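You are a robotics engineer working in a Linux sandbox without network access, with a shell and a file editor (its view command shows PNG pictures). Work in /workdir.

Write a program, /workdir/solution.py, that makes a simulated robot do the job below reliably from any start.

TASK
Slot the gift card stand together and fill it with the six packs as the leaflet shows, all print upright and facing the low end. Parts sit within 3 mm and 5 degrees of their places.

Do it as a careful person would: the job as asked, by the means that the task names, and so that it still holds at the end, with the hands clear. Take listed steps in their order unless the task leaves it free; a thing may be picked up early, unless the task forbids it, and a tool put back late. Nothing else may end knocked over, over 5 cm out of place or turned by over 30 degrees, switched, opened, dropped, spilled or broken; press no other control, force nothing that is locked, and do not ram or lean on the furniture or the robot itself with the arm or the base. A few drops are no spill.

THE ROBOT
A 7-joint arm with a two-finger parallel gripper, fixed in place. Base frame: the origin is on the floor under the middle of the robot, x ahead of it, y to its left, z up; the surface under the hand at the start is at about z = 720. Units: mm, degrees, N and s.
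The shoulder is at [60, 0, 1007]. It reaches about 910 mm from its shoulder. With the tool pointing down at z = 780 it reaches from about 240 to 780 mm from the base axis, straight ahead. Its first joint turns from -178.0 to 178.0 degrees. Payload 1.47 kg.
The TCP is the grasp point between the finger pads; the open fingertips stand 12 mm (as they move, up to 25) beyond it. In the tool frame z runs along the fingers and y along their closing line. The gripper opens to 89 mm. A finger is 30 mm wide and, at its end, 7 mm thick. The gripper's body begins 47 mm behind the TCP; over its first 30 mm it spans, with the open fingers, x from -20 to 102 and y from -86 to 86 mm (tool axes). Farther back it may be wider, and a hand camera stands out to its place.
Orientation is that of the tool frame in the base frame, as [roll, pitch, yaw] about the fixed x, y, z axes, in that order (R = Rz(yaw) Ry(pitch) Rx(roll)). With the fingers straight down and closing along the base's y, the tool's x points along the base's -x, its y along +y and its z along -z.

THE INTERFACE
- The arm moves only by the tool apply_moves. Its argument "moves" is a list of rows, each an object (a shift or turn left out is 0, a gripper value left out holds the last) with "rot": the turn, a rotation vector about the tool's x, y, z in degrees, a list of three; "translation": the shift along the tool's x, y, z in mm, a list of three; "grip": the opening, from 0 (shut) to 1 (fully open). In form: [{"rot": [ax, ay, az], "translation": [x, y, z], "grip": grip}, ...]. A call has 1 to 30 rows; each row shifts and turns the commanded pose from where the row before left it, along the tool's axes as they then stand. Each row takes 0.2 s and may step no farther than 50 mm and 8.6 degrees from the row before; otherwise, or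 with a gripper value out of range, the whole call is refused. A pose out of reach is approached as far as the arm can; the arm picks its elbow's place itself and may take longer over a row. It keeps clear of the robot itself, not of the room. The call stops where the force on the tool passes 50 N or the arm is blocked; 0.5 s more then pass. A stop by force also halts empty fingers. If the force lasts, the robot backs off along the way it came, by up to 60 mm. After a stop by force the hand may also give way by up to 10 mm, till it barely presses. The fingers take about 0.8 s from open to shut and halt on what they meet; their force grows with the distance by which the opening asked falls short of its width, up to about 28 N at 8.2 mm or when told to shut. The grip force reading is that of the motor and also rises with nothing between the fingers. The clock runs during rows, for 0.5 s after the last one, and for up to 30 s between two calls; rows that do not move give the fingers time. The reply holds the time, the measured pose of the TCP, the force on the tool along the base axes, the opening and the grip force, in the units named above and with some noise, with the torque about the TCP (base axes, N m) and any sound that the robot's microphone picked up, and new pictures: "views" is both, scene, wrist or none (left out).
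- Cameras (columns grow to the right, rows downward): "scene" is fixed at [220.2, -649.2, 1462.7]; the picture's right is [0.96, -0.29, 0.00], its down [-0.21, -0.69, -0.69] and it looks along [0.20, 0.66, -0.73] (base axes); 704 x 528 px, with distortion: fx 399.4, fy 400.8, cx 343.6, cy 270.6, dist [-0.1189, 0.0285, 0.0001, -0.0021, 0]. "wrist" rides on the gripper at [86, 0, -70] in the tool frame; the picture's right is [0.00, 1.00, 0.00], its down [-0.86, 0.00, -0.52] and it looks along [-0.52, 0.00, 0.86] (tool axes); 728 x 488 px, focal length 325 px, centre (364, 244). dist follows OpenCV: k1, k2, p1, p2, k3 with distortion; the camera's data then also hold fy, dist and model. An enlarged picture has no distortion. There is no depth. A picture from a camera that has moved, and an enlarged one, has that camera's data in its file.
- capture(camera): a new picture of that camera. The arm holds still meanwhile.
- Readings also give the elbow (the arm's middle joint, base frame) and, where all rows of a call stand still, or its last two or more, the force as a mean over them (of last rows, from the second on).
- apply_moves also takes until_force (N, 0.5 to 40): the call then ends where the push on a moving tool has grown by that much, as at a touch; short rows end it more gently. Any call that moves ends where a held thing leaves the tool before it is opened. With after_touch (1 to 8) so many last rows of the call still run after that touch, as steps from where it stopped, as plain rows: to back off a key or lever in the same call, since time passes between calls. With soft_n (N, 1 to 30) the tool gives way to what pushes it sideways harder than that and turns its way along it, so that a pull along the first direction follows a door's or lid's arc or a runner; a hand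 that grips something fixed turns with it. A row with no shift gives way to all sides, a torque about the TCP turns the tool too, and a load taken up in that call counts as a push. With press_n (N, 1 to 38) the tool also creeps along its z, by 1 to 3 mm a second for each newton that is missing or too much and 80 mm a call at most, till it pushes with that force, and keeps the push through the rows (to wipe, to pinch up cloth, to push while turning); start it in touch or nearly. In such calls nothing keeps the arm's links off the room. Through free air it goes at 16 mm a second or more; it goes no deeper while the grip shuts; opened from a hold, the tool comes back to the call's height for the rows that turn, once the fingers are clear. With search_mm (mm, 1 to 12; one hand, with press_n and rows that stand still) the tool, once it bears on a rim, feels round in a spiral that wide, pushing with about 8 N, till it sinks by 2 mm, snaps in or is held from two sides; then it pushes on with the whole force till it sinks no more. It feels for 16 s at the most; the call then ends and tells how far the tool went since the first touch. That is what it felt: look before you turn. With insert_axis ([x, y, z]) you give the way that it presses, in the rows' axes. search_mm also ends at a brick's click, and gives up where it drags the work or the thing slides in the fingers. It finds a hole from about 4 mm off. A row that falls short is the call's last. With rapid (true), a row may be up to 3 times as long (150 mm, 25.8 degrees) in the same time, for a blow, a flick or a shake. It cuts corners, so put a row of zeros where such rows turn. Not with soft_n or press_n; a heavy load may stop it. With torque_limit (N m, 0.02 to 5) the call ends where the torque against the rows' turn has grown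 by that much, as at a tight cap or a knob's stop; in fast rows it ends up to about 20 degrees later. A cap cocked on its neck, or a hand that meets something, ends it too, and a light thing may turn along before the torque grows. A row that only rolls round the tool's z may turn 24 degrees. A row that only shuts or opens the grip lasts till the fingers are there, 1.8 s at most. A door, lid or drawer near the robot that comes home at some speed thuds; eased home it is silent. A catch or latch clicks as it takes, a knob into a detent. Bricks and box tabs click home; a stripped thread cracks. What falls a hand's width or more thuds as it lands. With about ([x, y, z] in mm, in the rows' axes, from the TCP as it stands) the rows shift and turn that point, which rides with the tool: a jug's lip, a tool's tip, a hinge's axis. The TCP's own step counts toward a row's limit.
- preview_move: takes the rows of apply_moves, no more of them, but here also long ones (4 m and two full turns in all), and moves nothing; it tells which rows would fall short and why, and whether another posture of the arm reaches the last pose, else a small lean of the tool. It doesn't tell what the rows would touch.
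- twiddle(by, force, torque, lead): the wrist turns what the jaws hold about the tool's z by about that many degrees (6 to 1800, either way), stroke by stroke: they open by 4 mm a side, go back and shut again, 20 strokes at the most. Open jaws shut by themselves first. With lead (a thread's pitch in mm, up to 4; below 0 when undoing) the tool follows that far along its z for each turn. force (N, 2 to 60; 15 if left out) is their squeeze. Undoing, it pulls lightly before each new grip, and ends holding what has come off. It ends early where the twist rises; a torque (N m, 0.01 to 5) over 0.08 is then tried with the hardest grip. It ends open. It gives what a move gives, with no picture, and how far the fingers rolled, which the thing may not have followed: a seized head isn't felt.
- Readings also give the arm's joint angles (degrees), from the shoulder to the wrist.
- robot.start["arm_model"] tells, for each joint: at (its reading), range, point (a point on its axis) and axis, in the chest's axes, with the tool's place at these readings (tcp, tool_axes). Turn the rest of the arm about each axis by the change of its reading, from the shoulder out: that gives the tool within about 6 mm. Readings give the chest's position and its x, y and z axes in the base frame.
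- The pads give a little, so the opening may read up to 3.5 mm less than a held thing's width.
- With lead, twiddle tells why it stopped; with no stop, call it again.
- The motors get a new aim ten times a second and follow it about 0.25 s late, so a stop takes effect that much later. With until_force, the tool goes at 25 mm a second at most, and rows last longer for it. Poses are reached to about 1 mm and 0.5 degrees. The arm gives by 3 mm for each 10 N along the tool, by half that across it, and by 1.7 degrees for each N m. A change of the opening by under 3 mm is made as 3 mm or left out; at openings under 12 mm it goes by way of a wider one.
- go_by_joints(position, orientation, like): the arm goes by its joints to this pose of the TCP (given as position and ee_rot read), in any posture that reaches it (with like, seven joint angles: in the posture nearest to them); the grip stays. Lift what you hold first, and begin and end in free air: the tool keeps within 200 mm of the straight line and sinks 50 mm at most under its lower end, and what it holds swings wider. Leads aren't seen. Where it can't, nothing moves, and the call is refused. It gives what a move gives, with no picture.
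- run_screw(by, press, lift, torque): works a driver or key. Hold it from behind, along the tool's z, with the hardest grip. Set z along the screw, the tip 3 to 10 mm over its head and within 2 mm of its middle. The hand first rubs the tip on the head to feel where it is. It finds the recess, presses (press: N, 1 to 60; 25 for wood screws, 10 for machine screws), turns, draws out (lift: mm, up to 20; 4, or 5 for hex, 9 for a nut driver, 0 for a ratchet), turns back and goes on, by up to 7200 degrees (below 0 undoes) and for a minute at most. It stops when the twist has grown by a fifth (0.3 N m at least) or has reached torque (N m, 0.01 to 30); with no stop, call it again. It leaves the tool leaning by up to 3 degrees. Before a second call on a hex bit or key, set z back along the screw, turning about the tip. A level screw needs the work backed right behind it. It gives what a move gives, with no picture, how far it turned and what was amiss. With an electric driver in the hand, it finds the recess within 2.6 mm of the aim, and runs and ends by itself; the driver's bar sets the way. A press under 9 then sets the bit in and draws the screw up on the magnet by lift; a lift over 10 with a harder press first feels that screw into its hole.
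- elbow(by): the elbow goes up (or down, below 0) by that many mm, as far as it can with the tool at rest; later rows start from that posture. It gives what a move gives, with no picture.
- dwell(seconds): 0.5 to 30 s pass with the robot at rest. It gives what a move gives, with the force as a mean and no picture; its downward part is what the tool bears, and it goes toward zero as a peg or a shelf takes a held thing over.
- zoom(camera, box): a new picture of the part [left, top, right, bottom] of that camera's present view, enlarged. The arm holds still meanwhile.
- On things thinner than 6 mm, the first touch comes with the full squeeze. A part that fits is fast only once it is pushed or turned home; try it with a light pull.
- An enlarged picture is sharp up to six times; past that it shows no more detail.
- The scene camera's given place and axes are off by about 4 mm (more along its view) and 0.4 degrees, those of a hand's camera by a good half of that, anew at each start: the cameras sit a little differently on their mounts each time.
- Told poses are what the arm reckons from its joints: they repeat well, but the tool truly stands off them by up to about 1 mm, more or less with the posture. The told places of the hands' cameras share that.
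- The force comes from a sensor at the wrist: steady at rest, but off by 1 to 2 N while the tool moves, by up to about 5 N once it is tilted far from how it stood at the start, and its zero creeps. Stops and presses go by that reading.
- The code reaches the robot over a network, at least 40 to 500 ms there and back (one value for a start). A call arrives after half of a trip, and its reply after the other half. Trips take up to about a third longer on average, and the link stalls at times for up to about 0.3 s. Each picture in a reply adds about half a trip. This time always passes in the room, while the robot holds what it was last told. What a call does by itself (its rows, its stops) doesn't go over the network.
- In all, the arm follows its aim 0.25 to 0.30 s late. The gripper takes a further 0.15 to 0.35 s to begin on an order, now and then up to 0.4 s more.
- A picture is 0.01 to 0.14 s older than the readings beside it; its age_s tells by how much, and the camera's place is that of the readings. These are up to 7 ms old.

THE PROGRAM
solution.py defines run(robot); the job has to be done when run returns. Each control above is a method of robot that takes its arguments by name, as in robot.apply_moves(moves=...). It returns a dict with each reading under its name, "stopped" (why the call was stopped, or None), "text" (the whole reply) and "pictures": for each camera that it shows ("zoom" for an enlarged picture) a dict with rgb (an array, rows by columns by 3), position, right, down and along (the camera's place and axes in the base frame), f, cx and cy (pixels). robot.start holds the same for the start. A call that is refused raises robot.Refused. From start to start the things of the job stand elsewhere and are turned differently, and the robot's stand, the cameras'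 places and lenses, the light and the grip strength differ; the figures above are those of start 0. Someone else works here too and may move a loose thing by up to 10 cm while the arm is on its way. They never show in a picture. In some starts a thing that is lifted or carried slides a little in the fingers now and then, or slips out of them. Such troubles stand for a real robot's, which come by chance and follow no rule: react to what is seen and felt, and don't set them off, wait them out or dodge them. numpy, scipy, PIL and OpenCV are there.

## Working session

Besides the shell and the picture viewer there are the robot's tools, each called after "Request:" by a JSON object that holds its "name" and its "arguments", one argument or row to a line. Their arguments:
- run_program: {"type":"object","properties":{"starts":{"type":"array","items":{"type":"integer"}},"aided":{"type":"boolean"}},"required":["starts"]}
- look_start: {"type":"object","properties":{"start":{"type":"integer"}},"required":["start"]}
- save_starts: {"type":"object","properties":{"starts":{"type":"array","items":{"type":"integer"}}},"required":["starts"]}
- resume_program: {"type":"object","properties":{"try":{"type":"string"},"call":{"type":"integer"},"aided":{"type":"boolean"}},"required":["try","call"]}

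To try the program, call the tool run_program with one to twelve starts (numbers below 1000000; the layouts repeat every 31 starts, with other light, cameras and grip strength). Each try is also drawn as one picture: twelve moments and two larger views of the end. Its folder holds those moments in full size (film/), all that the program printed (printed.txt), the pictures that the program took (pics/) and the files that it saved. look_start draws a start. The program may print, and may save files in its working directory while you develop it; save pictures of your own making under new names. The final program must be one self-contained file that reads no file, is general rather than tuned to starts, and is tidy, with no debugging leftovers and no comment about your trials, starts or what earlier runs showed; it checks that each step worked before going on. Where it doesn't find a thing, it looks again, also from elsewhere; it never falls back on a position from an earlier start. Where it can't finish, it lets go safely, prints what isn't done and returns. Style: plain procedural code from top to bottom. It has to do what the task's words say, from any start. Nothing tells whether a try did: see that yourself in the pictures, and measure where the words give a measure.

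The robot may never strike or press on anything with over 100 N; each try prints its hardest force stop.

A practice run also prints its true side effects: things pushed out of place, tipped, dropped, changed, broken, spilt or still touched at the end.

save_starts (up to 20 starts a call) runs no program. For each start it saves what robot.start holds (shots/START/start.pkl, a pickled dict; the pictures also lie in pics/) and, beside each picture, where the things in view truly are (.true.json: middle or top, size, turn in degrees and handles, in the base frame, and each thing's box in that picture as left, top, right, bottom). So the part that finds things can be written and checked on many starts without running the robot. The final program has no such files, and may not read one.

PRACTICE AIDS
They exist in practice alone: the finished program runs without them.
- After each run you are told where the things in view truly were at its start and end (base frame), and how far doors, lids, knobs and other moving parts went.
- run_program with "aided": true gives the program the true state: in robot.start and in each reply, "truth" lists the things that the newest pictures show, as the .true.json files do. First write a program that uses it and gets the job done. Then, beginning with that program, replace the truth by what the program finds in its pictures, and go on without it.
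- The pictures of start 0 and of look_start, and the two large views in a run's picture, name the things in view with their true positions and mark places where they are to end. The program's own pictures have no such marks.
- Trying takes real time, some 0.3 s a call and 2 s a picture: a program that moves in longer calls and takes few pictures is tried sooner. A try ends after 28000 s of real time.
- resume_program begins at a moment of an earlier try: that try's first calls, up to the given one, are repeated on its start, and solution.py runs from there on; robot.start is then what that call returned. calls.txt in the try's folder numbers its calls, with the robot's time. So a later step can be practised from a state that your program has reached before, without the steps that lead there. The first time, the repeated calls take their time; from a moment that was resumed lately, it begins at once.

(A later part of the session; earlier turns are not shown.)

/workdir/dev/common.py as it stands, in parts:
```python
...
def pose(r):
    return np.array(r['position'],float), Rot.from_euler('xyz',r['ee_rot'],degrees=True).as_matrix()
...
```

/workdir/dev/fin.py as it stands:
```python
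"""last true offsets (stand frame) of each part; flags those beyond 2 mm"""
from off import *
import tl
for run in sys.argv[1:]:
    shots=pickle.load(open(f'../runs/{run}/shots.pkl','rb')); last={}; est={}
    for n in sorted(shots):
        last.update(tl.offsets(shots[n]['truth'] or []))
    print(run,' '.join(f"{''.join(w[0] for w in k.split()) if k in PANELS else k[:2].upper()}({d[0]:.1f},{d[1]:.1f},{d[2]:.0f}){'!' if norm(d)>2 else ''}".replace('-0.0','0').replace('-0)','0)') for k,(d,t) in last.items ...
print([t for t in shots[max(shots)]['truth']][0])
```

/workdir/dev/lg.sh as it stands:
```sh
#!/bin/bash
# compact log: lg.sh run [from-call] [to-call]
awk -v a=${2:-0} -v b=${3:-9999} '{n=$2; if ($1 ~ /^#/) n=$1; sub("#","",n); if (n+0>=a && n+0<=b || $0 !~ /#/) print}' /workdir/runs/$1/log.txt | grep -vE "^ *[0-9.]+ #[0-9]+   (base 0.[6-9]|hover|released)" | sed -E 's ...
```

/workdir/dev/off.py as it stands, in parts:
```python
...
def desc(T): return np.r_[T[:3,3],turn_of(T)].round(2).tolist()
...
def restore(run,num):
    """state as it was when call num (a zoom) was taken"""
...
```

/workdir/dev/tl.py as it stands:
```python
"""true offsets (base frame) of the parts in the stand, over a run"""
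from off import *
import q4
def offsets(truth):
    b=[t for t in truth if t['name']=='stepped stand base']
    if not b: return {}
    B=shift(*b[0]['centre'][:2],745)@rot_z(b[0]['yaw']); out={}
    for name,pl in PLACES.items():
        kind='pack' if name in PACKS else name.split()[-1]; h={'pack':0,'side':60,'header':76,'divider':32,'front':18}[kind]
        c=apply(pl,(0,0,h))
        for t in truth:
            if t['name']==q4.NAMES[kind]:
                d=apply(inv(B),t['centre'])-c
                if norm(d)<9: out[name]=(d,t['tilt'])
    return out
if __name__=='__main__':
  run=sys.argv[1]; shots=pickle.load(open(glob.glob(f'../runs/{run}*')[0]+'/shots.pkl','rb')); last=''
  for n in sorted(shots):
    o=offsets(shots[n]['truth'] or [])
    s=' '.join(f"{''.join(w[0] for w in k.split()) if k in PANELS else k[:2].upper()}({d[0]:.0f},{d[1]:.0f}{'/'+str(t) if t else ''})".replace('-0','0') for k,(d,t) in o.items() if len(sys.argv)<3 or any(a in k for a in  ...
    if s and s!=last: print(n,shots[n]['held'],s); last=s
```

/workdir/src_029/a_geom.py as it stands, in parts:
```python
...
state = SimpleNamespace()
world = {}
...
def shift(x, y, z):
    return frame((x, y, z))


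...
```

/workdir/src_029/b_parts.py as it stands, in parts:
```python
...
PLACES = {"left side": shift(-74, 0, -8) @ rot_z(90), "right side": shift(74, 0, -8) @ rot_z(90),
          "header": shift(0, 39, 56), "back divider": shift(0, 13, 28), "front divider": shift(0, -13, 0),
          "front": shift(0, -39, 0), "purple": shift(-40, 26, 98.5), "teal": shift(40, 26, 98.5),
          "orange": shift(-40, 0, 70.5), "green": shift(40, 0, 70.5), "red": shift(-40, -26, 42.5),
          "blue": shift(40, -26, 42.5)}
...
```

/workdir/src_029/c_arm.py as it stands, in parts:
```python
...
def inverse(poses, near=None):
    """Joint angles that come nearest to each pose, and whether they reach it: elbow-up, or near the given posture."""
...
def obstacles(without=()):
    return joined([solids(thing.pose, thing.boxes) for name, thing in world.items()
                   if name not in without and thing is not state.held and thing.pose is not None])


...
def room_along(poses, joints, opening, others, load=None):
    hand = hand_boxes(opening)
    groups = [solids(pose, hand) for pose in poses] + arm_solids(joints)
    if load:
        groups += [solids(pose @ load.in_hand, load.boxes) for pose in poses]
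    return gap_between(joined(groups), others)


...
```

```bash
cd /workdir; for r in runs/029_*; do echo "== $r"; grep -E "heard|LOST|REGRIP|FORK|MOVED|PICK FAILED|NUDGE|RIM|ASIDE|REFUSED|out of reach|blocked|force" $r/log.txt | cut -c1-130 | head -24; done
```

```text
== runs/029_start100
 394.2 #243 ASIDE purple w18 z[0.0, 0.0, -1.0] cam[1.0, 0.0, 0.0] plumb0 [260.0, -120.0, 42.5] [-0.0, 0.0, -0.0]
 475.1 #286 ASIDE teal w58 z[0.0, -0.71, -0.71] cam[-0.0, 0.7, -0.7] plumb45 [260.0, -120.0, 42.5] [-0.0, 0.0, -0.0]
 524.4 #311 ASIDE teal w58 z[0.0, -0.71, 0.71] cam[0.0, -0.7, -0.7] plumb45 [260.0, -120.0, 9.0] [69.3, -69.3, -69.3]
       #327 apply_moves: stopped in row 15: the force on the tool changed by as much as was asked; the commanded pose now lies on 
 564.5 #329 ASIDE teal w58 z[0.0, -0.87, -0.5] cam[0.0, -0.5, 0.9] plumb30 [260.0, -120.0, 42.5] [0.0, 0.0, 90.0]
 584.9 #340   REFUSED [-36 -3 -2 142 -48 31 -87] [-25 1 0 146 -92 52 141]
== runs/029_start101
 397.2 #250 NUDGE header [1 1.77 -0.3]
 527.8 #315 ASIDE orange w18 z[0.0, 0.0, -1.0] cam[1.0, 0.0, 0.0] plumb0 [-180.0, 20.0, 42.5] [0.0, 0.0, -30.0]
 660.0 #384 ASIDE red w18 z[0.0, 0.0, -1.0] cam[1.0, 0.0, 0.0] plumb1 [-180.0, 20.0, 42.5] [0.0, 0.0, -30.0]
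 751.4 #427 ASIDE blue w18 z[0.0, 0.0, -1.0] cam[1.0, 0.0, 0.0] plumb0 [-180.0, 20.0, 42.5] [0.0, 0.0, -30.0]
== runs/029_start102
  70.6 #41 ASIDE red w58 z[0.0, -0.97, 0.26] cam[0.0, 0.3, 1.0] plumb14 [-340.0, -120.0, 9.0] [90.0, -0.0, 0.0]
       #111 apply_moves: stopped in row 8: the force on the tool changed by as much as was asked; the commanded pose now lies on t
 286.6 #139   FORK right side [-6.55 -0.11]
 295.7 #147   FORK right side [-6.68 -0.17]
 304.6 #155   FORK right side [-6.66 -0.16]
 313.5 #163   FORK right side [-6.54 -0.07]
 322.6 #171   FORK right side [-6.64 -0.17]
       #183 apply_moves: stopped in row 22: the force on the tool changed by as much as was asked; the commanded pose now lies on 
 346.4 #183   REGRIP e[0.1, -0.1, 0.8] r[0.1, -0.0, 0.4] F[0.4, -0.1, -0.1] T[0.01, 0.06, 0.02] w4.1 STOP
 364.9 #197   FORK right side [-6.5 -0.05]
 373.7 #205   FORK right side [-6.45 -0.13]
 382.6 #213   FORK right side [-6.64 -0.16]
 391.4 #221   FORK right side [-6.62 -0.13]
 400.5 #229   FORK right side [-6.65 -0.11]
       #242 apply_moves: stopped in row 7: the force on the tool changed by as much as was asked; the commanded pose now lies on t
       #369 apply_moves: stopped in row 15: the force on the tool changed by as much as was asked; the commanded pose now lies on 
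       #372 apply_moves: stopped in row 6: the force on the tool changed by as much as was asked; the commanded pose now lies on t
1009.6 #530 ASIDE green w18 z[0.0, 0.0, -1.0] cam[1.0, 0.0, 0.0] plumb0 [-180.0, -100.0, 42.5] [-0.0, 0.0, -30.0]
1115.5 #574 ASIDE red w58 z[0.0, -0.71, -0.71] cam[-0.0, 0.7, -0.7] plumb45 [-280.0, -120.0, 42.5] [-0.0, 0.0, 0.0]
1219.8 #621 ASIDE blue w58 z[0.0, -0.0, -1.0] cam[0.0, -1.0, 0.0] plumb0 [-280.0, -120.0, 42.5] [-0.0, 0.0, 0.0]
== runs/029_start103
 309.1 #178 NUDGE header [1.81 -1.43 -0.33]
       #217 apply_moves: stopped in row 15: the force on the tool changed by as much as was asked; the commanded pose now lies on 
 507.9 #287 ASIDE teal w58 z[0.0, -0.26, -0.97] cam[0.0, -1.0, 0.3] plumb15 [-340.0, -120.0, 42.5] [0.0, -0.0, 0.0]
 650.5 #355 ASIDE green w18 z[0.0, 0.0, -1.0] cam[1.0, 0.0, 0.0] plumb0 [-240.0, -100.0, 42.5] [0.0, -0.0, 0.0]
 776.5 #409   REFUSED [49 20 4 73 -21 87 -88] [27 -5 0 110 7 57 159]
 810.1 #424 ASIDE blue w58 z[0.0, -0.0, -1.0] cam[-0.0, 1.0, -0.0] plumb0 [-240.0, -100.0, 42.5] [0.0, -0.0, 0.0]
== runs/029_start104
       #60 apply_moves: stopped in row 8: the force on the tool changed by as much as was asked; the commanded pose now lies on th
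       #71 apply_moves: stopped in row 7: the force on the tool changed by as much as was asked; the commanded pose now lies on th
       #82 apply_moves: stopped in row 7: the force on the tool changed by as much as was asked; the commanded pose now lies on th
 331.8 #200 NUDGE header [-0.21 1.95 -0.66]
 407.6 #249 NUDGE header [-0.64 2.16 -0.07]
 484.0 #298 ASIDE purple w58 z[0.0, -0.71, -0.71] cam[-0.0, 0.7, -0.7] plumb45 [260.0, -120.0, 42.5] [0.0, 0.0, -0.0]
       #315 apply_moves: stopped in row 15: the force on the tool changed by as much as was asked; the commanded pose now lies on 
 575.8 #344 ASIDE teal w58 z[0.0, -0.0, -1.0] cam[0.0, -1.0, 0.0] plumb0 [260.0, -120.0, 42.5] [0.0, 0.0, -0.0]
 724.2 #419   REFUSED [30 47 4 36 -20 86 -120] [14 23 3 67 -11 76 -27]
 810.7 #461 ASIDE blue w58 z[-0.0, 1.0, -0.0] cam[0.0, -0.0, -1.0] plumb7 [260.0, -120.0, 9.0] [-52.4, 90.7, -90.7]
 853.1 #480 ASIDE blue w58 z[-0.0, 0.87, -0.5] cam[0.0, -0.5, -0.9] plumb30 [260.0, -120.0, 42.5] [0.0, 0.0, -0.0]
       #496 apply_moves: stopped in row 15: the force on the tool changed by as much as was asked; the commanded pose now lies on 
 931.0 #526 NUDGE purple [1.73 1.23 -0]
== runs/029_start105
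       #93 apply_moves: stopped in row 8: the force on the tool changed by as much as was asked; the commanded pose now lies on th
       #255 go_by_joints: heard: thud | stopped: the held thing left the tool; the commanded pose is now the measured one
 408.9 #255   LOST purple F[1.0, 0.5, 0.1] T[-0.07, 0.04, 0.0] w50.7 STOP
 457.0 #285 ASIDE purple w18 z[-0.87, 0.0, -0.5] cam[0.5, 0.0, -0.9] plumb30 [260.0, -120.0, 42.5] [0.0, 0.0, -30.0]
 508.1 #309 ASIDE purple w58 z[0.0, -0.5, 0.87] cam[0.0, 0.9, 0.5] plumb30 [-220.0, -100.0, 9.0] [69.3, -69.3, -69.3]
 549.1 #328 ASIDE purple w58 z[0.0, -0.97, 0.26] cam[0.0, 0.3, 1.0] plumb15 [260.0, -120.0, 9.0] [80.9, 46.7, 46.7]
       #338 apply_moves: heard: thud | stopped in row 10: the held thing left the tool; the commanded pose is now the measured one
 570.3 #338   LOST purple F[0.1, -0.4, 0.6] T[0.05, -0.02, -0.01] w51.1 STOP
 613.9 #369 ASIDE purple w58 z[0.0, -0.97, 0.26] cam[0.0, -0.3, -1.0] plumb15 [260.0, -120.0, 9.0] [80.9, 46.7, 46.7]
 640.8 #378   LOST purple F[-0.1, -0.4, 0.5] T[0.04, -0.04, -0.01] w51.1 STOP
 695.5 #410 ASIDE purple w58 z[0.0, -0.97, -0.26] cam[-0.0, 0.3, -1.0] plumb15 [260.0, -120.0, 9.0] [80.9, 46.7, 46.7]
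       #422 go_by_joints: heard: thud | stopped: the held thing left the tool; the commanded pose is now the measured one
 732.7 #422   LOST purple F[0.0, -0.4, 1.0] T[0.03, -0.04, -0.02] w50.4 STOP
 774.9 #452 ASIDE purple w58 z[0.0, -0.71, -0.71] cam[0.0, -0.7, 0.7] plumb45 [260.0, -120.0, 42.5] [0.0, 0.0, 0.0]
1010.2 #576 ASIDE red w18 z[0.0, 0.0, -1.0] cam[1.0, 0.0, 0.0] plumb0 [260.0, -120.0, 42.5] [0.0, 0.0, 0.0]
== runs/029_start106
 509.5 #320 ASIDE green w18 z[0.0, 0.0, -1.0] cam[-1.0, 0.0, -0.0] plumb1 [-180.0, 20.0, 42.5] [0.0, 0.0, 0.0]
 650.2 #390 ASIDE blue w18 z[0.26, 0.0, -0.97] cam[-1.0, 0.0, -0.3] plumb16 [-180.0, 20.0, 42.5] [0.0, 0.0, 0.0]
 739.0 #436 NUDGE red [1.44 1.4 0.02]
== runs/029_start107
  52.6 #41 ASIDE teal w58 z[-0.0, 0.97, 0.26] cam[0.0, 0.3, -1.0] plumb15 [-340.0, -100.0, 9.0] [-69.3, -69.3, 69.3]
       #57 apply_moves: stopped in row 15: the force on the tool changed by as much as was asked; the commanded pose now lies on t
       #185 apply_moves: stopped in row 14: the force on the tool changed by as much as was asked; the commanded pose now lies on 
       #188 apply_moves: stopped in row 5: the force on the tool changed by as much as was asked; the commanded pose now lies on t
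       #225 apply_moves: stopped in row 15: the force on the tool changed by as much as was asked; the commanded pose now lies on 
       #264 apply_moves: stopped in row 16: the force on the tool changed by as much as was asked; the commanded pose now lies on 
 630.8 #380 ASIDE red w18 z[0.0, 0.0, -1.0] cam[1.0, 0.0, 0.0] plumb0 [-340.0, -100.0, 42.5] [0.0, -0.0, -0.0]
 747.3 #434   REFUSED [45 18 6 81 -14 65 -142] [21 -12 0 117 9 57 153]
== runs/029_start82
  67.5 #41 ASIDE blue w58 z[-0.0, 0.97, 0.26] cam[0.0, -0.3, 1.0] plumb14 [-180.0, 20.0, 9.0] [-69.3, -69.3, 69.3]
       #57 apply_moves: stopped in row 12: the force on the tool changed by as much as was asked; the commanded pose now lies on t
 572.3 #295 ASIDE purple w18 z[0.0, 0.0, -1.0] cam[1.0, 0.0, 0.0] plumb0 [180.0, -120.0, 42.5] [0.0, -0.0, 0.0]
 663.9 #336 NUDGE purple [2.15 0.65 0.03]
== runs/029_start94
  56.5 #41 ASIDE blue w58 z[0.0, -1.0, 0.0] cam[0.0, 0.0, 1.0] plumb0 [180.0, 120.0, 9.0] [87.8, 23.5, 23.5]
       #82 apply_moves: stopped in row 9: the force on the tool changed by as much as was asked; the commanded pose now lies on th
 379.4 #206 NUDGE header [-1.98 1.11 -0.1]
       #329 apply_moves: heard: thud | stopped in row 10: the held thing left the tool; the commanded pose is now the measured one
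 588.0 #329   LOST teal F[0.8, 0.1, -0.6] T[-0.02, 0.12, 0.02] w51.2 STOP
       #331 apply_moves: out of reach, approached as far as the arm can: row 4 (row 4: the arm is stretched; short by 6.0 mm and 0
 631.6 #361 ASIDE teal None None
 631.6 #361 ASIDE teal None None
== runs/029_start95
       #62 apply_moves: stopped in row 8: the force on the tool changed by as much as was asked; the commanded pose now lies on th
       #176 apply_moves: stopped in row 21: the force on the tool changed by as much as was asked; the commanded pose now lies on 
       #179 apply_moves: stopped in row 6: the force on the tool changed by as much as was asked; the commanded pose now lies on t
       #183 apply_moves: stopped in row 9: the force on the tool changed by as much as was asked; the commanded pose now lies on t
       #217 apply_moves: stopped in row 21: the force on the tool changed by as much as was asked; the commanded pose now lies on 
       #221 apply_moves: stopped in row 12: the force on the tool changed by as much as was asked; the commanded pose now lies on 
 412.0 #234 NUDGE header [-1.79 1.7 -1.02]
 654.4 #361 ASIDE green w58 z[-0.0, 0.26, -0.97] cam[0.0, -1.0, -0.3] plumb16 [220.0, -120.0, 42.5] [-0.0, 0.0, 0.0]
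 680.2 #371   REFUSED [62 52 6 36 -9 77 -164] [35 20 3 80 1 66 -13]
       #376 apply_moves: stopped in row 15: the force on the tool changed by as much as was asked; the commanded pose now lies on 
 804.2 #430 ASIDE blue w18 z[0.26, 0.0, -0.97] cam[1.0, 0.0, 0.3] plumb15 [220.0, -120.0, 42.5] [-0.0, 0.0, 0.0]
== runs/029_start97
       #92 apply_moves: stopped in row 7: the force on the tool changed by as much as was asked; the commanded pose now lies on th
       #103 apply_moves: stopped in row 8: the force on the tool changed by as much as was asked; the commanded pose now lies on t
       #114 apply_moves: stopped in row 7: the force on the tool changed by as much as was asked; the commanded pose now lies on t
       #125 apply_moves: stopped in row 8: the force on the tool changed by as much as was asked; the commanded pose now lies on t
       #137 apply_moves: stopped in row 21: the force on the tool changed by as much as was asked; the commanded pose now lies on 
 283.1 #137   REGRIP e[-0.4, 0.4, 0.7] r[0.2, -0.3, 0.3] F[0.0, -0.4, 0.8] T[-0.03, 0.03, 0.0] w4.0 STOP
 482.2 #272 NUDGE header [2.4 -1.56 0.03]
 531.6 #298   LOST front F[0.6, -0.6, 0.2] T[0.03, 0.07, 0.07] w0.0 STOP
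 690.4 #387 ASIDE teal w18 z[0.0, 0.0, -1.0] cam[1.0, 0.0, 0.0] plumb0 [280.0, -120.0, 42.5] [-0.0, -0.0, 0.0]
 892.5 #492   LOST red F[0.6, 0.6, 0.0] T[-0.11, 0.09, 0.03] w50.5 STOP
 941.2 #522 ASIDE red w58 z[0.0, -1.0, 0.0] cam[0.0, 0.0, 1.0] plumb11 [-200.0, -100.0, 9.0] [87.8, -23.5, -23.5]
 981.7 #538 ASIDE red w58 z[0.0, -0.71, -0.71] cam[0.0, -0.7, 0.7] plumb45 [-200.0, -100.0, 42.5] [-0.0, -0.0, 0.0]
       #555 apply_moves: stopped in row 15: the force on the tool changed by as much as was asked; the commanded pose now lies on 
1026.7 #564 ASIDE red w58 z[0.0, -0.71, 0.71] cam[0.0, 0.7, 0.7] plumb45 [-200.0, -100.0, 9.0] [80.9, 46.7, 46.7]
1069.3 #583 ASIDE red w58 z[0.0, -0.71, -0.71] cam[-0.0, 0.7, -0.7] plumb45 [-200.0, -100.0, 42.5] [-0.0, -0.0, 0.0]
       #601 apply_moves: stopped in row 15: the force on the tool changed by as much as was asked; the commanded pose now lies on 
1132.3 #615   LOST red F[0.6, 0.0, -0.1] T[-0.02, 0.09, 0.02] w47.2 STOP
```

```bash
cd /workdir/dev; python3 fin.py $(cd ../runs; ls -d 029_*) 2>&1 | cut -c1-220 | head -60; cat s2.py
```

```text
029_start100 ls(-1.0,-1.0,0) rs(-1.0,-1.0,0) h(-1.0,-1.0,0) bd(-1.0,-1.0,0) fd(-1.0,-1.0,0) f(-1.0,-1.0,0) PU(0.0,0.0,0) TE(0.0,0.0,0) OR(-1.0,0.0,0) GR(0.0,0.0,0) RE(0.0,-1.0,0) BL(0.0,-1.0,0)
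029_start101 ls(1.0,1.0,0) rs(1.0,-1.0,0) h(1.0,1.0,0) bd(1.0,0.0,0) fd(1.0,0.0,0) f(1.0,0.0,0) PU(1.0,0.0,0) TE(1.0,-1.0,0) OR(0.0,0.0,0) GR(-1.0,0.0,0) RE(0.0,0.0,0) BL(1.0,1.0,0)
029_start102 ls(0.5,0.0,0) rs(0.2,0.7,0) h(0,0.6,0) bd(0,1.1,0) fd(0,0.3,0) f(0.7,0.1,0) PU(0.4,-0.5,0) TE(0.3,0.2,0) OR(-0.3,0.7,0) GR(0.3,0.7,0) RE(1.1,-0.2,0) BL(-0.4,0.5,0)
029_start103 ls(-0.2,-0.7,0) rs(-0.5,0.0,0) h(-0.7,-0.1,0) bd(0,-0.3,0) fd(-1.4,0.3,0) f(0,-0.6,0) PU(1.1,0.2,0) TE(-0.4,-0.5,0) OR(-0.3,-0.7,0) GR(0.3,-0.7,0) RE(-0.3,-0.2,0) BL(1.7,-0.2,0)
029_start104 ls(1.0,0.0,0) rs(1.0,0.0,0) h(0.0,0.0,0) bd(1.0,0.0,0) fd(1.0,0.0,0) f(1.0,0.0,0) PU(1.0,1.0,0) TE(0.0,0.0,0) OR(-1.0,-1.0,0) GR(0.0,0.0,0) RE(1.0,0.0,0) BL(0.0,-1.0,0)
029_start105 ls(0.0,0.0,0) rs(0.0,0.0,0) h(0.0,0.0,0) bd(0.0,0.0,0) fd(0.0,0.0,0) f(1.0,0.0,0) PU(-1.0,1.0,0) TE(0.0,0.0,0) OR(0.0,-1.0,0) GR(0.0,0.0,0) RE(0.0,-1.0,0) BL(0.0,0.0,0)
029_start106 ls(0.0,-1.0,0) rs(0.0,-1.0,0) h(0.0,0.0,0) bd(0.0,-1.0,0) fd(0.0,-1.0,0) f(1.0,-1.0,0) PU(0.0,-1.0,0) TE(1.0,-1.0,0) OR(0.0,-1.0,0) GR(0.0,-1.0,0) RE(0.0,0.0,0) BL(1.0,0.0,0)
029_start107 ls(-0.2,-0.7,0) rs(-1.2,-0.7,0) h(-0.7,-0.1,0) bd(-0.7,0.4,0) fd(-0.7,-0.4,0) f(0.0,-0.6,0) PU(-0.3,0.2,0) TE(-1.1,-1.3,0) OR(-1.0,0.0,0) GR(0.3,-0.7,0) RE(-0.3,-0.2,0) BL(0.3,-0.2,0)
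029_start82 ls(0.0,0.0,0) rs(0.0,0.0,0) h(0.0,0.0,0) bd(1.0,0.0,0) fd(0.0,0.0,0) f(0.0,0.0,0) PU(-1.0,0.0,0) TE(1.0,-2.0,0)! OR(0.0,-1.0,0) GR(0.0,0.0,0) RE(0.0,0.0,0) BL(0.0,0.0,0)
029_start94 ls(-1.7,-0.7,0) rs(-1.2,-0.7,0) h(-1.4,-0.8,0) bd(-0.7,0.4,0) fd(-1.4,0.3,0) f(-1.4,-0.6,0) PU(-0.3,0.2,0)
029_start95 ls(-0.2,-0.7,0) rs(-0.5,1.4,0) h(0.0,0.6,0) bd(0.0,-0.3,0) fd(0.7,-0.4,0) f(0.7,0.1,0) PU(-1.0,-0.5,0) TE(-1.1,0.2,0) OR(-0.3,-0.7,0) GR(0.3,0.7,0) RE(1.1,-0.2,0) BL(1.0,0.5,0)
029_start97 ls(-0.2,-0.7,0) rs(-0.5,-1.4,0) h(0,-0.8,0) bd(-0.7,-1.0,0) fd(-1.4,-1.1,0) f(0,-0.6,0) PU(1.1,0.2,0) TE(-0.4,-0.5,0) OR(-0.3,-0.7,0) GR(0.3,-0.7,0) RE(-0.3,-0.2,0) BL(-0.4,-0.9,0)
{'name': 'stepped side panel', 'centre': [361.0, 431.0, 797.0], 'size': [4.0, 104.0, 120.0], 'yaw': -45.0, 'tilt': 0, 'foot_top_z': [737.0, 857.0]}
"""per carry: true displacement of the held thing's middle at the first hold check against the hold as taken"""
from off import *
import collections,re
res=collections.defaultdict(list); lost=collections.Counter(); n_c=collections.Counter()
for d in sorted(glob.glob('../runs/02[0-8]_*')):
    run=os.path.basename(d)
    if not os.path.exists(d+'/shots.pkl'): continue
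    shots=pickle.load(open(d+'/shots.pkl','rb')); prev=None; ev=[]
    log=open(d+'/log.txt').read()
    for m in re.finditer(r'#(\d+)\s+LOST (.*?) F.* w(\S+)',log):
        k=m[2] if m[2] in PANELS else 'pack'; lost[k]+=1; ev.append(f"LOST {m[2]}#{m[1]}")
    for n in sorted(shots):
        sh=shots[n]; h=sh['held'][0] if sh['held'] else None
        if h and h!=prev and sh['truth']:
            w=sh['world'][h]; it=SimpleNamespace(**w); c=apply(w['pose'],corners_of(it).mean(0)); n_c[w['kind']]+=1
            ts=[t for t in sh['truth'] if w['kind'] in t['name']]
            if ts:
                t=min(ts,key=lambda t:norm(t['centre']-c)); dd=t['centre']-c
                if norm(dd)>6 and norm(dd)<60: ev.append(f"{h}#{n} {dd[2]:.0f}/{norm(dd[:2]):.0f}/t{t['tilt']}"); res[w['kind']].append(round(dd[2]))
        prev=h
    if ev: print(run,'; '.join(ev))
print(n_c,lost); print({k:sorted(v) for k,v in res.items()})
```

```bash
cd /workdir; W=150 dev/lg.sh 029_start102 95 275 | grep -v -E "  hold |  base|gripped|released|standoff" | head -120
```

```text
 213.8 #104 hold 0.73 [0.1,-0.8,0.1] [0,-0.2,-0.3]
 219.9 #108 hold 0.76 [0.2,0.1,0.1] [0,0.1,0]
 #111 touch r8
 229.6 #111 down 0 e[0.6,0.6,8.1] r[0,-0.1,-0.1] F[0,0,-0.1] T[-0.04,0.02,0] w4.1 STOP
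 #112 apply_moves: the tool went since the first touch: [-2.5,4.5,-8.1] | stopped in row 3: it sank and bears again,or is held from two sides; the com
 237.4 #112 searched e[-4.6,2.3,-0.2] r[-0.1,-2.3,-0.1] F[0.4,-0.4,6.2] T[0.07,0.09,0] w4.1 STOP
 237.4 #115 hold 0.73 [0.4,-0.3,0.7] [0,1.9,0]
 237.4 #115 hold 0.57 [-1.2,-0.3,3.6] [0,0.4,0]
 237.4 #115 hold 0.70 [0.3,-0.3,0.7] [0,1.8,0]
 237.4 #115 hold 0.70 [0.4,-0.3,0.7] [0,1.8,0]
 237.4 #115 above 3.49
 256.4 #121 placed right side 0.62 [0,0,0] [-0.1,0,-0.2]
 256.4 #121 placed left side 0.58 [0.3,0.1,0.4] [-0.1,0.1,-0.2]
 256.4 #121 PART header w4 z[-0.26,0,-0.97] cam[1,0,-0.3] plumb15
 282.2 #135 rim 102 [0.35 0.49 0.07] 0.88
 282.2 #135 rim 114 [0.06 -0.16 -0.14] 0.90
 286.6 #139 rim 115 [-0.24 -0.1 0.29] 0.85
 286.6 #139 rim 114 [0.05 -0.2 -0.35] 0.85
 286.6 #139 placed left side 0.52 [0.5,0.1,-0.2] [-0.1,0,-0.1]
 286.6 #139 placed right side 0.59 [0,0,0.1] [-3.5,0,0.3]
 286.6 #139 FORK right side [-6.55 -0.11]
 286.6 #139 NO ROUTE True
 286.6 #139 NO ROUTE True
 291.3 #143 rim 117 [-0.79 0.8 1.6] 1.00
 291.3 #143 rim 114 [0.13 -1.15 -1.69] 0.94
 295.7 #147 rim 114 [0.13 0.99 0.98] 0.87
 295.7 #147 rim 114 [0.05 -0.62 -0.96] 0.88
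 295.7 #147 placed left side 0.52 [0.5,0.2,-0.2] [-0.1,0,-0.1]
 295.7 #147 placed right side 0.59 [-0.1,0,0.1] [-3.6,-0.1,0.3]
 295.7 #147 FORK right side [-6.68 -0.17]
 295.7 #147 NO ROUTE True
 295.7 #147 NO ROUTE True
 300.2 #151 rim 117 [0.19 0.7 1.33] 0.90
 300.2 #151 rim 114 [0.16 -0.85 -1.25] 0.87
 304.6 #155 rim 114 [-0.33 1 1.49] 0.93
 304.6 #155 rim 114 [0.13 -1.03 -1.52] 0.85
 304.6 #155 placed left side 0.53 [0.5,0,-0.2] [-0.3,0,0]
 304.6 #155 placed right side 0.59 [-0.1,-0.1,0.1] [-3.6,0,0.3]
 304.6 #155 FORK right side [-6.66 -0.16]
 304.6 #155 NO ROUTE True
 304.6 #155 NO ROUTE True
 309.2 #159 rim 117 [-0.08 0.91 1.37] 0.95
 309.2 #159 rim 114 [0.12 -0.89 -1.36] 0.90
 313.5 #163 rim 114 [0.42 0.62 0.44] 0.87
 313.5 #163 rim 114 [0.05 -0.28 -0.46] 0.88
 313.5 #163 placed left side 0.51 [0.5,0.1,-0.1] [0,0,0]
 313.5 #163 placed right side 0.58 [-0.1,-0.1,0.2] [-3.6,0,0.3]
 313.5 #163 FORK right side [-6.54 -0.07]
 313.5 #163 NO ROUTE True
 313.5 #163 NO ROUTE True
 318.2 #167 rim 114 [-0.33 0.56 0.85] 0.87
 318.2 #167 rim 114 [0.02 -0.56 -0.86] 0.86
 322.6 #171 rim 117 [-0.37 0.61 1.36] 0.95
 322.6 #171 rim 114 [0.13 -0.95 -1.4] 0.90
 322.6 #171 placed left side 0.54 [0.5,0,-0.2] [-0.2,-0.1,0]
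 322.6 #171 placed right side 0.59 [-0.1,-0.1,0.1] [-3.6,0,0.3]
 322.6 #171 FORK right side [-6.64 -0.17]
 322.6 #171 NO ROUTE True
 322.6 #171 NO ROUTE True
 327.3 #175 rim 117 [-0.05 1.22 1.48] 0.95
 327.3 #175 rim 114 [0.07 -1 -1.47] 0.90
 338.5 #182 rim 102 [-0.3 0.7 0.35] 0.87
 338.5 #182 rim 114 [-0.12 -0.24 -0.24] 0.98
 #183 touch r22
 346.4 #183 REGRIP e[0.1,-0.1,0.8] r[0.1,0,0.4] F[0.4,-0.1,-0.1] T[0.01,0.06,0.02] w4.1 STOP
 360.6 #193 rim 106 [0.31 1.3 0.69] 0.89
 360.6 #193 rim 114 [0.05 -0.63 -0.86] 0.89
 364.9 #197 rim 120 [0.12 0.48 1.5] 0.90
 364.9 #197 rim 114 [0.09 -0.96 -1.46] 0.92
 364.9 #197 placed left side 0.52 [0.5,0.1,-0.1] [0,0,0]
 364.9 #197 placed right side 0.58 [-0.1,-0.5,0.1] [-3.8,0,0.1]
 364.9 #197 FORK right side [-6.5 -0.05]
 364.9 #197 NO ROUTE True
 364.9 #197 NO ROUTE True
 369.5 #201 rim 117 [0.27 0.89 0.88] 0.86
 369.5 #201 rim 114 [0.08 -0.63 -0.92] 0.88
 373.7 #205 rim 118 [-0.28 0.76 0.95] 0.86
 373.7 #205 rim 114 [0.1 -0.65 -0.97] 0.88
 373.7 #205 placed left side 0.52 [0.5,0,-0.1] [-0.2,0,0]
 373.7 #205 placed right side 0.59 [-0.1,-0.2,0.2] [-3.6,0,0.3]
 373.7 #205 FORK right side [-6.45 -0.13]
 373.7 #205 NO ROUTE True
 373.7 #205 NO ROUTE True
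 378.3 #209 rim 117 [-0.21 0.69 1.18] 1.00
 378.3 #209 rim 114 [0 -0.86 -1.25] 0.98
 382.6 #213 rim 117 [0.05 0.84 1.7] 0.95
 382.6 #213 rim 114 [0.13 -1.12 -1.64] 0.88
 382.6 #213 placed left side 0.54 [0.4,0,-0.1] [-0.3,0,0]
 382.6 #213 placed right side 0.60 [-0.1,-0.1,0.1] [-3.6,0,0.2]
 382.6 #213 FORK right side [-6.64 -0.16]
 382.6 #213 NO ROUTE True
 382.6 #213 NO ROUTE True
 387.2 #217 rim 114 [0.07 0.8 0.35] 0.85
 387.2 #217 rim 114 [0.02 -0.23 -0.26] 0.89
 391.4 #221 rim 117 [-0.16 0.68 1.07] 0.93
 391.4 #221 rim 114 [0.08 -0.81 -1.15] 0.88
 391.4 #221 placed left side 0.54 [0.5,0,-0.2] [-0.2,0,0]
 391.4 #221 placed right side 0.57 [-0.1,0,0] [-3.5,0,0.3]
 391.4 #221 FORK right side [-6.62 -0.13]
 391.4 #221 NO ROUTE True
 391.4 #221 NO ROUTE True
 396.1 #225 rim 116 [-0.31 0.59 1.37] 0.95
 396.1 #225 rim 114 [0.12 -0.95 -1.36] 0.91
 400.5 #229 rim 117 [0.67 0.82 0.71] 0.87
 400.5 #229 rim 117 [0.03 -0.49 -0.71] 0.89
 400.5 #229 placed left side 0.53 [0.5,0,-0.1] [-0.3,0,0]
 400.5 #229 placed right side 0.59 [-0.1,-0.1,0.2] [-3.6,0,0.2]
 400.5 #229 FORK right side [-6.65 -0.11]
 400.5 #229 NO ROUTE True
 400.5 #229 NO ROUTE True
 405.2 #233 rim 117 [-0.12 0.48 0.45] 0.82
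 405.2 #233 rim 114 [0.02 -0.26 -0.42] 0.86
 416.1 #240 rim 84 [-0.93 0.31 0.43] 0.97
 416.1 #240 rim 114 [-0.06 -0.35 -0.44] 0.96
 #242 touch r7
 422.7 #242 set down e[0.3,-0.1,16.5] r[0.1,0,0] F[1.1,-0.1,-0.6] T[0.06,0.14,0.04] w4.1 STOP
 429.4 #245 set down e[0.5,0.6,0.5] r[0,0,0] F[0.6,0,1] T[-0.02,0.06,0.02] w4.1 
```

```bash
cd /workdir; W=150 dev/lg.sh 029_start97 78 160 | grep -v -E "gripped|released|standoff" | head -90; echo ......;  W=150 dev/lg.sh 029_start97 285 345 | head -50
```

```text
 152.1 #85 hold 0.72 [0.5,1,0.2] [0,0.1,-0.3]
 156.8 #89 hold 0.71 [-0.7,-0.1,0.1] [0,-0.2,0]
 #92 touch r7
 164.5 #92 down 0 e[-0.9,0.4,8.3] r[-0.2,0.1,0] F[0.6,0.3,0.5] T[-0.08,0.08,0] w4.0 STOP
 #93 apply_moves: the tool went since the first touch: [2.8,1.9,-7.3] | stopped in row 3: it sank and bears again,or is held from two sides; the comma
 169.0 #93 searched e[-0.2,3.8,0.8] r[-0.1,0.1,-0.1] F[0.2,0.9,6.3] T[0.02,0.11,0] w4.0 STOP
 169.0 #96 hold 0.72 [1.4,-0.3,0.6] [0.2,4.2,0]
 169.0 #96 hold 0.43 [-2.2,-0.3,1.7] [0.2,-0.1,0]
 169.0 #96 hold 0.69 [1.4,-0.3,0.6] [0.2,4.2,0]
 169.0 #96 hold 0.69 [1.4,-0.3,0.6] [0.2,4.2,0]
 169.0 #96 above 7.85
 179.2 #100 hold 0.70 [-0.5,0.2,0.1] [0,-0.2,-0.1]
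 #103 touch r8
 187.1 #103 down 0 e[0.6,0.2,8.3] r[-0.1,0.1,0] F[0.3,0.1,0.8] T[-0.07,0.04,0.01] w4.0 STOP
 #104 apply_moves: the tool went since the first touch: [-0.5,5.3,-7.3] | stopped in row 3: it sank and bears again,or is held from two sides; the com
 194.4 #104 searched e[-3.4,4.5,0.8] r[-0.3,-1.5,0] F[0.5,0.2,7.4] T[0,-0.01,0.01] w4.0 STOP
 194.4 #107 hold 0.68 [1.2,0.3,0.5] [0.1,3.4,0.1]
 194.4 #107 hold 0.50 [-1.6,0.4,5.1] [0,0.7,0.2]
 194.4 #107 hold 0.64 [1,0.3,0.8] [0.1,3.3,0.1]
 194.4 #107 hold 0.64 [1.1,0.3,0.6] [0.1,3.3,0.1]
 194.4 #107 above 6.84
 205.5 #111 hold 0.72 [-0.5,0.1,0.4] [-0.1,-0.2,-0.1]
 #114 touch r7
 213.2 #114 down 0 e[0.2,0.4,8.4] r[-0.2,0.2,-0.1] F[0.4,0.3,0.8] T[-0.09,0.08,0.01] w4.0 STOP
 #115 apply_moves: the tool went since the first touch: [-4.1,2.3,-7.2] | stopped in row 3: it sank and bears again,or is held from two sides; the com
 221.5 #115 searched e[-4.4,-0.9,1.2] r[-1,-1.1,0.4] F[0.6,-0.2,7.3] T[-0.01,0.04,0.01] w4.0 STOP
 221.5 #118 hold 0.68 [1.5,-0.2,0.6] [0,4,0]
 221.5 #118 hold 0.52 [-1.4,-0.1,5] [0,0.6,0.1]
 221.5 #118 hold 0.65 [1.4,-0.2,0.6] [0,4,0]
 221.5 #118 hold 0.57 [0.1,-0.1,2.6] [0.1,2.7,0.1]
 221.5 #118 above 9.21
 231.2 #122 hold 0.70 [-0.8,-0.3,-0.8] [-0.1,0.1,-0.1]
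 #125 touch r8
 239.4 #125 down 0 e[0.3,0.6,7.9] r[0.1,-0.1,0.2] F[0.8,0,1] T[-0.06,0.16,0.04] w4.0 STOP
 256.6 #126 searched e[3.2,-0.5,5] r[0.8,0.3,-0.2] F[0.3,-1.2,7.9] T[0.1,0.22,0.05] w4.0 
 256.6 #129 hold 0.70 [-0.8,0.1,1.6] [0.5,-3.4,0.2]
 256.6 #129 hold 0.53 [-1,0,2.3] [0.4,0.1,0.1]
 256.6 #129 hold 0.65 [-1.3,0.1,2.4] [0.5,-3.8,0.2]
 256.6 #129 hold 0.67 [-0.8,0.1,1.6] [0.5,-3.4,0.2]
 256.6 #129 above 8.55
 271.7 #136 hold 0.70 [-1.4,0.1,-0.2] [-0.5,-4,-0.1]
 271.7 #136 hold 0.50 [-0.1,0.1,-2.3] [-0.4,-0.4,0]
 271.7 #136 hold 0.67 [-1.4,0.1,-0.1] [-0.5,-4,-0.1]
 271.7 #136 hold 0.67 [-1.2,0.1,-0.3] [-0.5,-3.9,-0.1]
 #137 touch r21
 283.1 #137 REGRIP e[-0.4,0.4,0.7] r[0.2,-0.3,0.3] F[0,-0.4,0.8] T[-0.03,0.03,0] w4.0 STOP
 293.1 #147 hold 0.72 [-1.5,1.2,-0.1] [-0.1,0.3,-0.3]
 297.5 #151 hold 0.72 [-0.3,-0.1,0.3] [0,-0.3,-0.2]
 304.9 #154 down 0 e[-0.2,0.5,0.2] r[-0.1,0,0] F[0.6,0.1,1.5] T[-0.01,0.1,0.01] w4.0 
 304.9 #157 hold 0.74 [-0.2,-0.2,-0.1] [0.1,-0.1,0.2]
 304.9 #157 above 0.14
......
 510.4 #288 placed right side 0.64 [-0.3,0.5,0] [-0.3,-0.1,-0.1]
 510.4 #288 placed header 0.84 [-1,0.4,0] [-0.1,0.1,-0.3]
 510.4 #288 placed left side 0.57 [-0.2,0.3,0.1] [-0.3,0,-0.1]
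 510.4 #288 PART front w4 z[-0.74,0,-0.67] cam[-0.7,0,0.7] plumb48
 522.3 #294 standoff 0.75 [-0.3,0.6,0.1] [0,0,0.1]
 529.2 #297 gripped 4.00 25.80
 #298 apply_moves: stopped in row 8: the held thing left the tool; the commanded pose is now the measured one
 531.6 #298 NO ROUTE True
 531.6 #298 NO ROUTE True
 531.6 #298 NO ROUTE True
 531.6 #298 NO ROUTE True
 531.6 #298 NO ROUTE True
 531.6 #298 NO ROUTE True
 531.6 #298 NO ROUTE False
 531.6 #298 NO ROUTE True
 531.6 #298 NO ROUTE True
 531.6 #298 NO ROUTE True
 531.6 #298 NO ROUTE True
 531.6 #298 NO ROUTE True
 531.6 #298 NO ROUTE True
 531.6 #298 NO ROUTE True
 531.6 #298 NO ROUTE True
 531.6 #298 NO ROUTE True
 531.6 #298 NO ROUTE True
 531.6 #298 NO ROUTE True
 531.6 #298 NO ROUTE True
 531.6 #298 NO ROUTE True
 531.6 #298 LOST front F[0.6,-0.6,0.2] T[0.03,0.07,0.07] w0.0 STOP
 582.1 #329 found front [0.66,0.66,0.39,0.29,0.4,0.5] [222,-45.3,-0.4] [-0.1,-0.1,-90.4]
 582.1 #329 print teal [nan nan 0 0] 0 False
 582.1 #329 print green [nan nan 0 0] 0 False
 582.1 #329 PART front w4 z[-0.74,0,-0.67] cam[-0.7,0,0.7] plumb48
 598.3 #335 standoff 0.83 [-0.7,0.4,0.1] [-0.2,0,0.2]
 605.1 #338 gripped 4.00 25.90
```

```bash
cd /workdir/dev; cat hd.py; python3 hd.py 029_start97 70 160 | cut -c1-200 | head -30; sed -i "s/02\[0-8\]_/0[23][0-9]_/" s2.py; python3 s2.py | cut -c1-220
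```

```text
from off import *
import tl
run=sys.argv[1]; a,b=int(sys.argv[2]),int(sys.argv[3]); ims=[]
for n in nums(run):
    if not a<=n<=b: continue
    v=restore(run,n); it=state.held
    if it is None: continue
    c=apply(it.pose,corners_of(it).mean(0)); B=world['base'].pose
    nm={'header':'header','side':'side','divider':'divider','front':'front','pack':'pack'}[it.kind]
    ts=[t for t in v.truth if nm in t['name']]
    if not ts: continue
    t=min(ts,key=lambda t:norm(t['centre']-c))
    tb=[x for x in v.truth if 'stand base' in x['name']]
    print(n,'true-est',(B[:3,:3].T@(t['centre']-c)).round(1),'yaw',t['yaw'],'tilt',t['tilt'],'z',t['foot_top_z'],'est tilt',turn_of(inv(B)@it.pose).round(1),'base',tb and (B[:3,:3].T@(tb[0]['centre']-B[:3,3]))[:2].round(1))
83 true-est [ 0.2 -0.4 -0.1] yaw -45.0 tilt 0 z [869.0, 989.0] est tilt [ 0.   0.1 90.2] base [ 1.4 -0.2]
84 true-est [ 0.2 -0.4 -0.1] yaw -45.0 tilt 0 z [869.0, 989.0] est tilt [ 0.   0.1 90.2] base [ 1.4 -0.2]
85 true-est [ 0.2 -0.4 -0.1] yaw -45.0 tilt 0 z [869.0, 989.0] est tilt [ 0.   0.1 90.2] base [ 1.4 -0.2]
87 true-est [ 1.5 -0.9 -0.9] yaw -45.0 tilt 0 z [765.0, 885.0] est tilt [-0.2 -0.2 89.9] base [ 1.9 -0.6]
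88 true-est [ 1.5 -0.9 -0.9] yaw -45.0 tilt 0 z [765.0, 885.0] est tilt [-0.2 -0.2 89.9] base [ 1.9 -0.6]
89 true-est [ 1.5 -0.9 -0.9] yaw -45.0 tilt 0 z [765.0, 885.0] est tilt [-0.2 -0.2 89.9] base [ 1.9 -0.6]
94 true-est [ 1.4 -1.1  2.6] yaw -45.0 tilt 4 z [737.0, 864.0] est tilt [-0.   0.2 89.9] base [ 1.6 -0.7]
95 true-est [ 1.4 -1.1  2.6] yaw -45.0 tilt 4 z [737.0, 864.0] est tilt [-0.   0.2 89.9] base [ 1.6 -0.7]
96 true-est [ 1.4 -1.1  2.6] yaw -45.0 tilt 4 z [737.0, 864.0] est tilt [-0.   0.2 89.9] base [ 1.6 -0.7]
98 true-est [ 0.9 -1.  -0.4] yaw -45.0 tilt 4 z [761.0, 888.0] est tilt [-3.2  3.6 90. ] base [ 1.6 -0.7]
99 true-est [ 0.9 -1.  -0.4] yaw -45.0 tilt 4 z [761.0, 888.0] est tilt [-3.2  3.6 90. ] base [ 1.6 -0.7]
100 true-est [ 0.9 -1.  -1.4] yaw -45.0 tilt 4 z [761.0, 888.0] est tilt [-3.2  3.6 90. ] base [ 1.6 -0.7]
105 true-est [ 1.9 -1.6  1.5] yaw -45.0 tilt 4 z [737.0, 864.0] est tilt [-1.4 -1.  90. ] base [ 1.4 -0.6]
106 true-est [ 1.9 -1.6  1.5] yaw -45.0 tilt 4 z [737.0, 864.0] est tilt [-1.4 -1.  90. ] base [ 1.4 -0.6]
107 true-est [ 1.9 -1.6  1.5] yaw -45.0 tilt 4 z [737.0, 864.0] est tilt [-1.4 -1.  90. ] base [ 1.4 -0.6]
109 true-est [ 1.7 -1.4 -0.8] yaw -45.0 tilt 4 z [761.0, 888.0] est tilt [-4.   1.8 90. ] base [ 1.4 -0.6]
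110 true-est [ 1.7 -1.4 -0.8] yaw -45.0 tilt 4 z [761.0, 888.0] est tilt [-4.   1.8 90. ] base [ 1.4 -0.6]
111 true-est [ 1.7 -1.4 -0.8] yaw -45.0 tilt 4 z [761.0, 888.0] est tilt [-4.   1.8 90. ] base [ 1.4 -0.6]
116 true-est [ 1.8 -1.6  1.6] yaw -45.0 tilt 5 z [737.0, 866.0] est tilt [-1.7 -0.1 90.4] base [ 1.8 -0.7]
117 true-est [ 1.8 -1.6  1.6] yaw -45.0 tilt 5 z [737.0, 866.0] est tilt [-1.7 -0.1 90.4] base [ 1.8 -0.7]
118 true-est [ 1.8 -1.6  1.6] yaw -45.0 tilt 5 z [737.0, 866.0] est tilt [-1.7 -0.1 90.4] base [ 1.8 -0.7]
120 true-est [ 1.2 -1.6 -0.9] yaw -45.0 tilt 5 z [760.0, 889.0] est tilt [-4.8  2.9 90.3] base [ 1.8 -0.7]
121 true-est [ 1.9 -2.3 -0.9] yaw -45.0 tilt 5 z [760.0, 889.0] est tilt [-4.8  2.9 90.3] base [ 1.8 -0.7]
122 true-est [ 1.9 -2.3 -0.9] yaw -45.0 tilt 5 z [760.0, 889.0] est tilt [-4.8  2.9 90.3] base [ 1.8 -0.7]
127 true-est [ 1.3 -0.1 -1.1] yaw -45.0 tilt 4 z [738.0, 865.0] est tilt [ 0.9 -0.4 89.8] base [ 1.  -0.1]
128 true-est [ 1.3 -0.1 -1.1] yaw -45.0 tilt 4 z [738.0, 865.0] est tilt [ 0.9 -0.4 89.8] base [ 1.  -0.1]
129 true-est [ 1.3 -0.1 -1.1] yaw -45.0 tilt 4 z [738.0, 865.0] est tilt [ 0.9 -0.4 89.8] base [ 1.  -0.1]
134 true-est [ 1.3 -0.1 -3.4] yaw -45.0 tilt 4 z [753.0, 879.0] est tilt [-0.1 -0.1 90.6] base [ 1.7 -0.8]
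135 true-est [ 1.3 -0.1 -3.4] yaw -45.0 tilt 4 z [753.0, 879.0] est tilt [-0.1 -0.1 90.6] base [ 1.7 -0.8]
136 true-est [ 1.3 -0.1 -3.4] yaw -45.0 tilt 4 z [753.0, 880.0] est tilt [-0.1 -0.1 90.6] base [ 1.7 -0.8]
020_start10 LOST front#158; LOST green#287; LOST green#320; LOST blue#425; front divider#138 -11/3/t6
020_start13 LOST teal#206; LOST teal#293; LOST green#388; LOST blue#490
020_start20 header#96 -6/3/t4; purple#197 -20/1/t1; purple#213 -16/2/t1; orange#254 -6/0/t1
020_start24 LOST blue#52; LOST red#325; front divider#185 -16/2/t1
020_start9 LOST red#339; LOST blue#417
022_start1 LOST front#226; blue#40 -7/0/t89
022_start12 right side#76 -16/1/t0; red#289 -8/1/t1
022_start24 LOST front#220
023_start1 LOST purple#249
023_start24 LOST teal#38; LOST blue#71
023_start4 back divider#129 -11/3/t0
024_start1 LOST blue#431; right side#79 -27/1/t0; header#108 -12/2/t0; front#230 -12/1/t7
024_start23 back divider#169 -20/4/t1; blue#424 -11/2/t1
024_start24 LOST green#350; left side#86 -21/3/t2
025_start15 LOST red#453
025_start17 left side#84 -6/3/t4; back divider#282 -7/13/t4; front divider#382 -7/30/t7
025_start28 LOST green#343
026_start34 front#228 -8/0/t5
026_start38 LOST teal#364; LOST orange#464; front#250 -9/1/t3
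026_start49 LOST red#490; green#390 -8/5/t7
026_start52 orange#54 14/6/t80; header#151 -17/6/t0
027_start52 LOST orange#417; orange#54 15/4/t79; header#196 -6/3/t4; red#513 -7/1/t0; blue#538 -7/1/t1
027_start62 LOST blue#453; LOST blue#497; right side#82 -28/0/t0
027_start65 LOST blue#404; header#124 -7/2/t4; back divider#165 -7/1/t4
027_start69 front#218 -21/1/t1
027_start72 header#125 -10/5/t6; front#291 -7/2/t4
027_start75 LOST blue#410; LOST blue#471; blue#516 -6/1/t0
027_start80 front divider#206 -12/0/t1
027_start82 LOST header#214
028_start23 front divider#338 -16/2/t1
028_start52 orange#54 13/5/t78
028_start69 left side#53 -14/1/t1; header#152 -10/3/t6
028_start72 LOST front divider#301; header#173 -6/3/t3
028_start82 LOST front#412
029_start103 front divider#208 -30/5/t5; orange#343 -11/2/t1; blue#439 -12/1/t3
029_start105 LOST purple#255; LOST purple#338; LOST purple#378; LOST purple#422
029_start82 back divider#206 -9/1/t5
029_start94 LOST teal#329; back divider#186 -10/1/t6; purple#307 -17/1/t2
029_start95 front#265 -10/1/t6; blue#445 -25/5/t4
029_start97 LOST front#298; LOST red#492; LOST red#615; purple#375 -18/2/t1
Counter({'pack': 548, 'side': 153, 'divider': 141, 'header': 74, 'front': 66}) Counter({'pack': 34, 'front': 5, 'header': 1, 'front divider': 1})
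{'divider': [-30, -20, -16, -16, -12, -11, -11, -10, -9, -7, -7, -7], 'header': [-17, -12, -10, -10, -7, -6, -6, -6], 'pack': [-25, -20, -18, -17, -16, -12, -11, -11, -8, -8, -7, -7, -7, -6, -6, 13, 14, 15], 'side': [-28
```

```bash
cd /workdir/dev; cat > q2.py <<'E'
from off import *
v=restore('029_start102',139); state.opening=4
local=PLACES['header']; side='right side'
for sh in (148,):
  for h in (72,45,33):
    tool=world['base'].pose@shift(sh-6.5,0,h)@local@inv(state.held.in_hand)
    j,r=inverse(tool); print(h,desc(tool),j.round(),r, room_along([tool],j,4,obstacles(),state.held), room_along([tool],j,4,obstacles()))
E
python3 q2.py; cat s1.py
```

```text
72 [714.3, 203.5, 1013.19, -159.83, 66.25, 21.05] [[13. 51.  0. 36. 13. 98. 59.]] [False] 15.98798640394125 40.0
45 [714.33, 203.48, 986.19, -159.83, 66.25, 21.05] [[13. 53.  0. 36. 13. 97. 59.]] [False] 0.4860603632866418 40.0
33 [714.34, 203.47, 974.19, -159.83, 66.25, 21.05] [[13. 54.  0. 36. 13. 96. 59.]] [False] -4.013848352702169 40.0
from off import *
import re
for d in sorted(glob.glob('../runs/02[4-7]_*')):
    run=os.path.basename(d)
    if not os.path.exists(d+'/shots.pkl'): continue
    shots=pickle.load(open(d+'/shots.pkl','rb')); keys=sorted(shots); part=None
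    for l in open(d+'/log.txt'):
        if 'PART' in l: part=l.split('PART ')[1].split(' w4')[0]
        m=re.search(r'#(\d+)\s+down.*?e\[(.*?)\]',l)
        if m and part in ('left side','right side'):
            n=int(m[1]); e=eval(m[2]); k=[x for x in keys if x<n][-1]; k2=[x for x in keys if x>n][0]
            sh=shots[k]; 
            if not sh['truth'] or not sh['held']: continue
            W=shots[k2]['world']; B=W['base']['pose']
            tr=[t for x in keys if k-3<x<=k for t in shots[x]['truth']]
            # estimate in use during the descent
            ih=W[part]['in_hand']; est=sh['tool']@ih; c=apply(est,(0,0,60))
            ts=[t for t in tr if 'side' in t['name'] and norm(t['centre']-c)<15]; tb=[t for t in tr if 'stand base' in t['name']]
            if not ts or not tb: continue
            t=ts[-1]; b=tb[-1]
            ds=B[:3,:3].T@(t['centre']-c); db=B[:3,:3].T@(np.array(b['centre'])-B[:3,3])
            print(f"{run:12s} {part[0]} #{n:3d} {'RIM' if e[2]>4 else '   '} e{np.round(e,1)} side{ds.round(1)} base{db[:2].round(1)} rel{((ds-db)[:2]+e[:2]).round(1)} tilt{t['tilt']} yaw{wrap(t['yaw']-heading(est[:2,0])):.1f} byaw{wrap(b['yaw']-heading(B[:2,0])):.1f} sl{turn_of(inv(B@PLACES[part])@est).round(1)}")
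```

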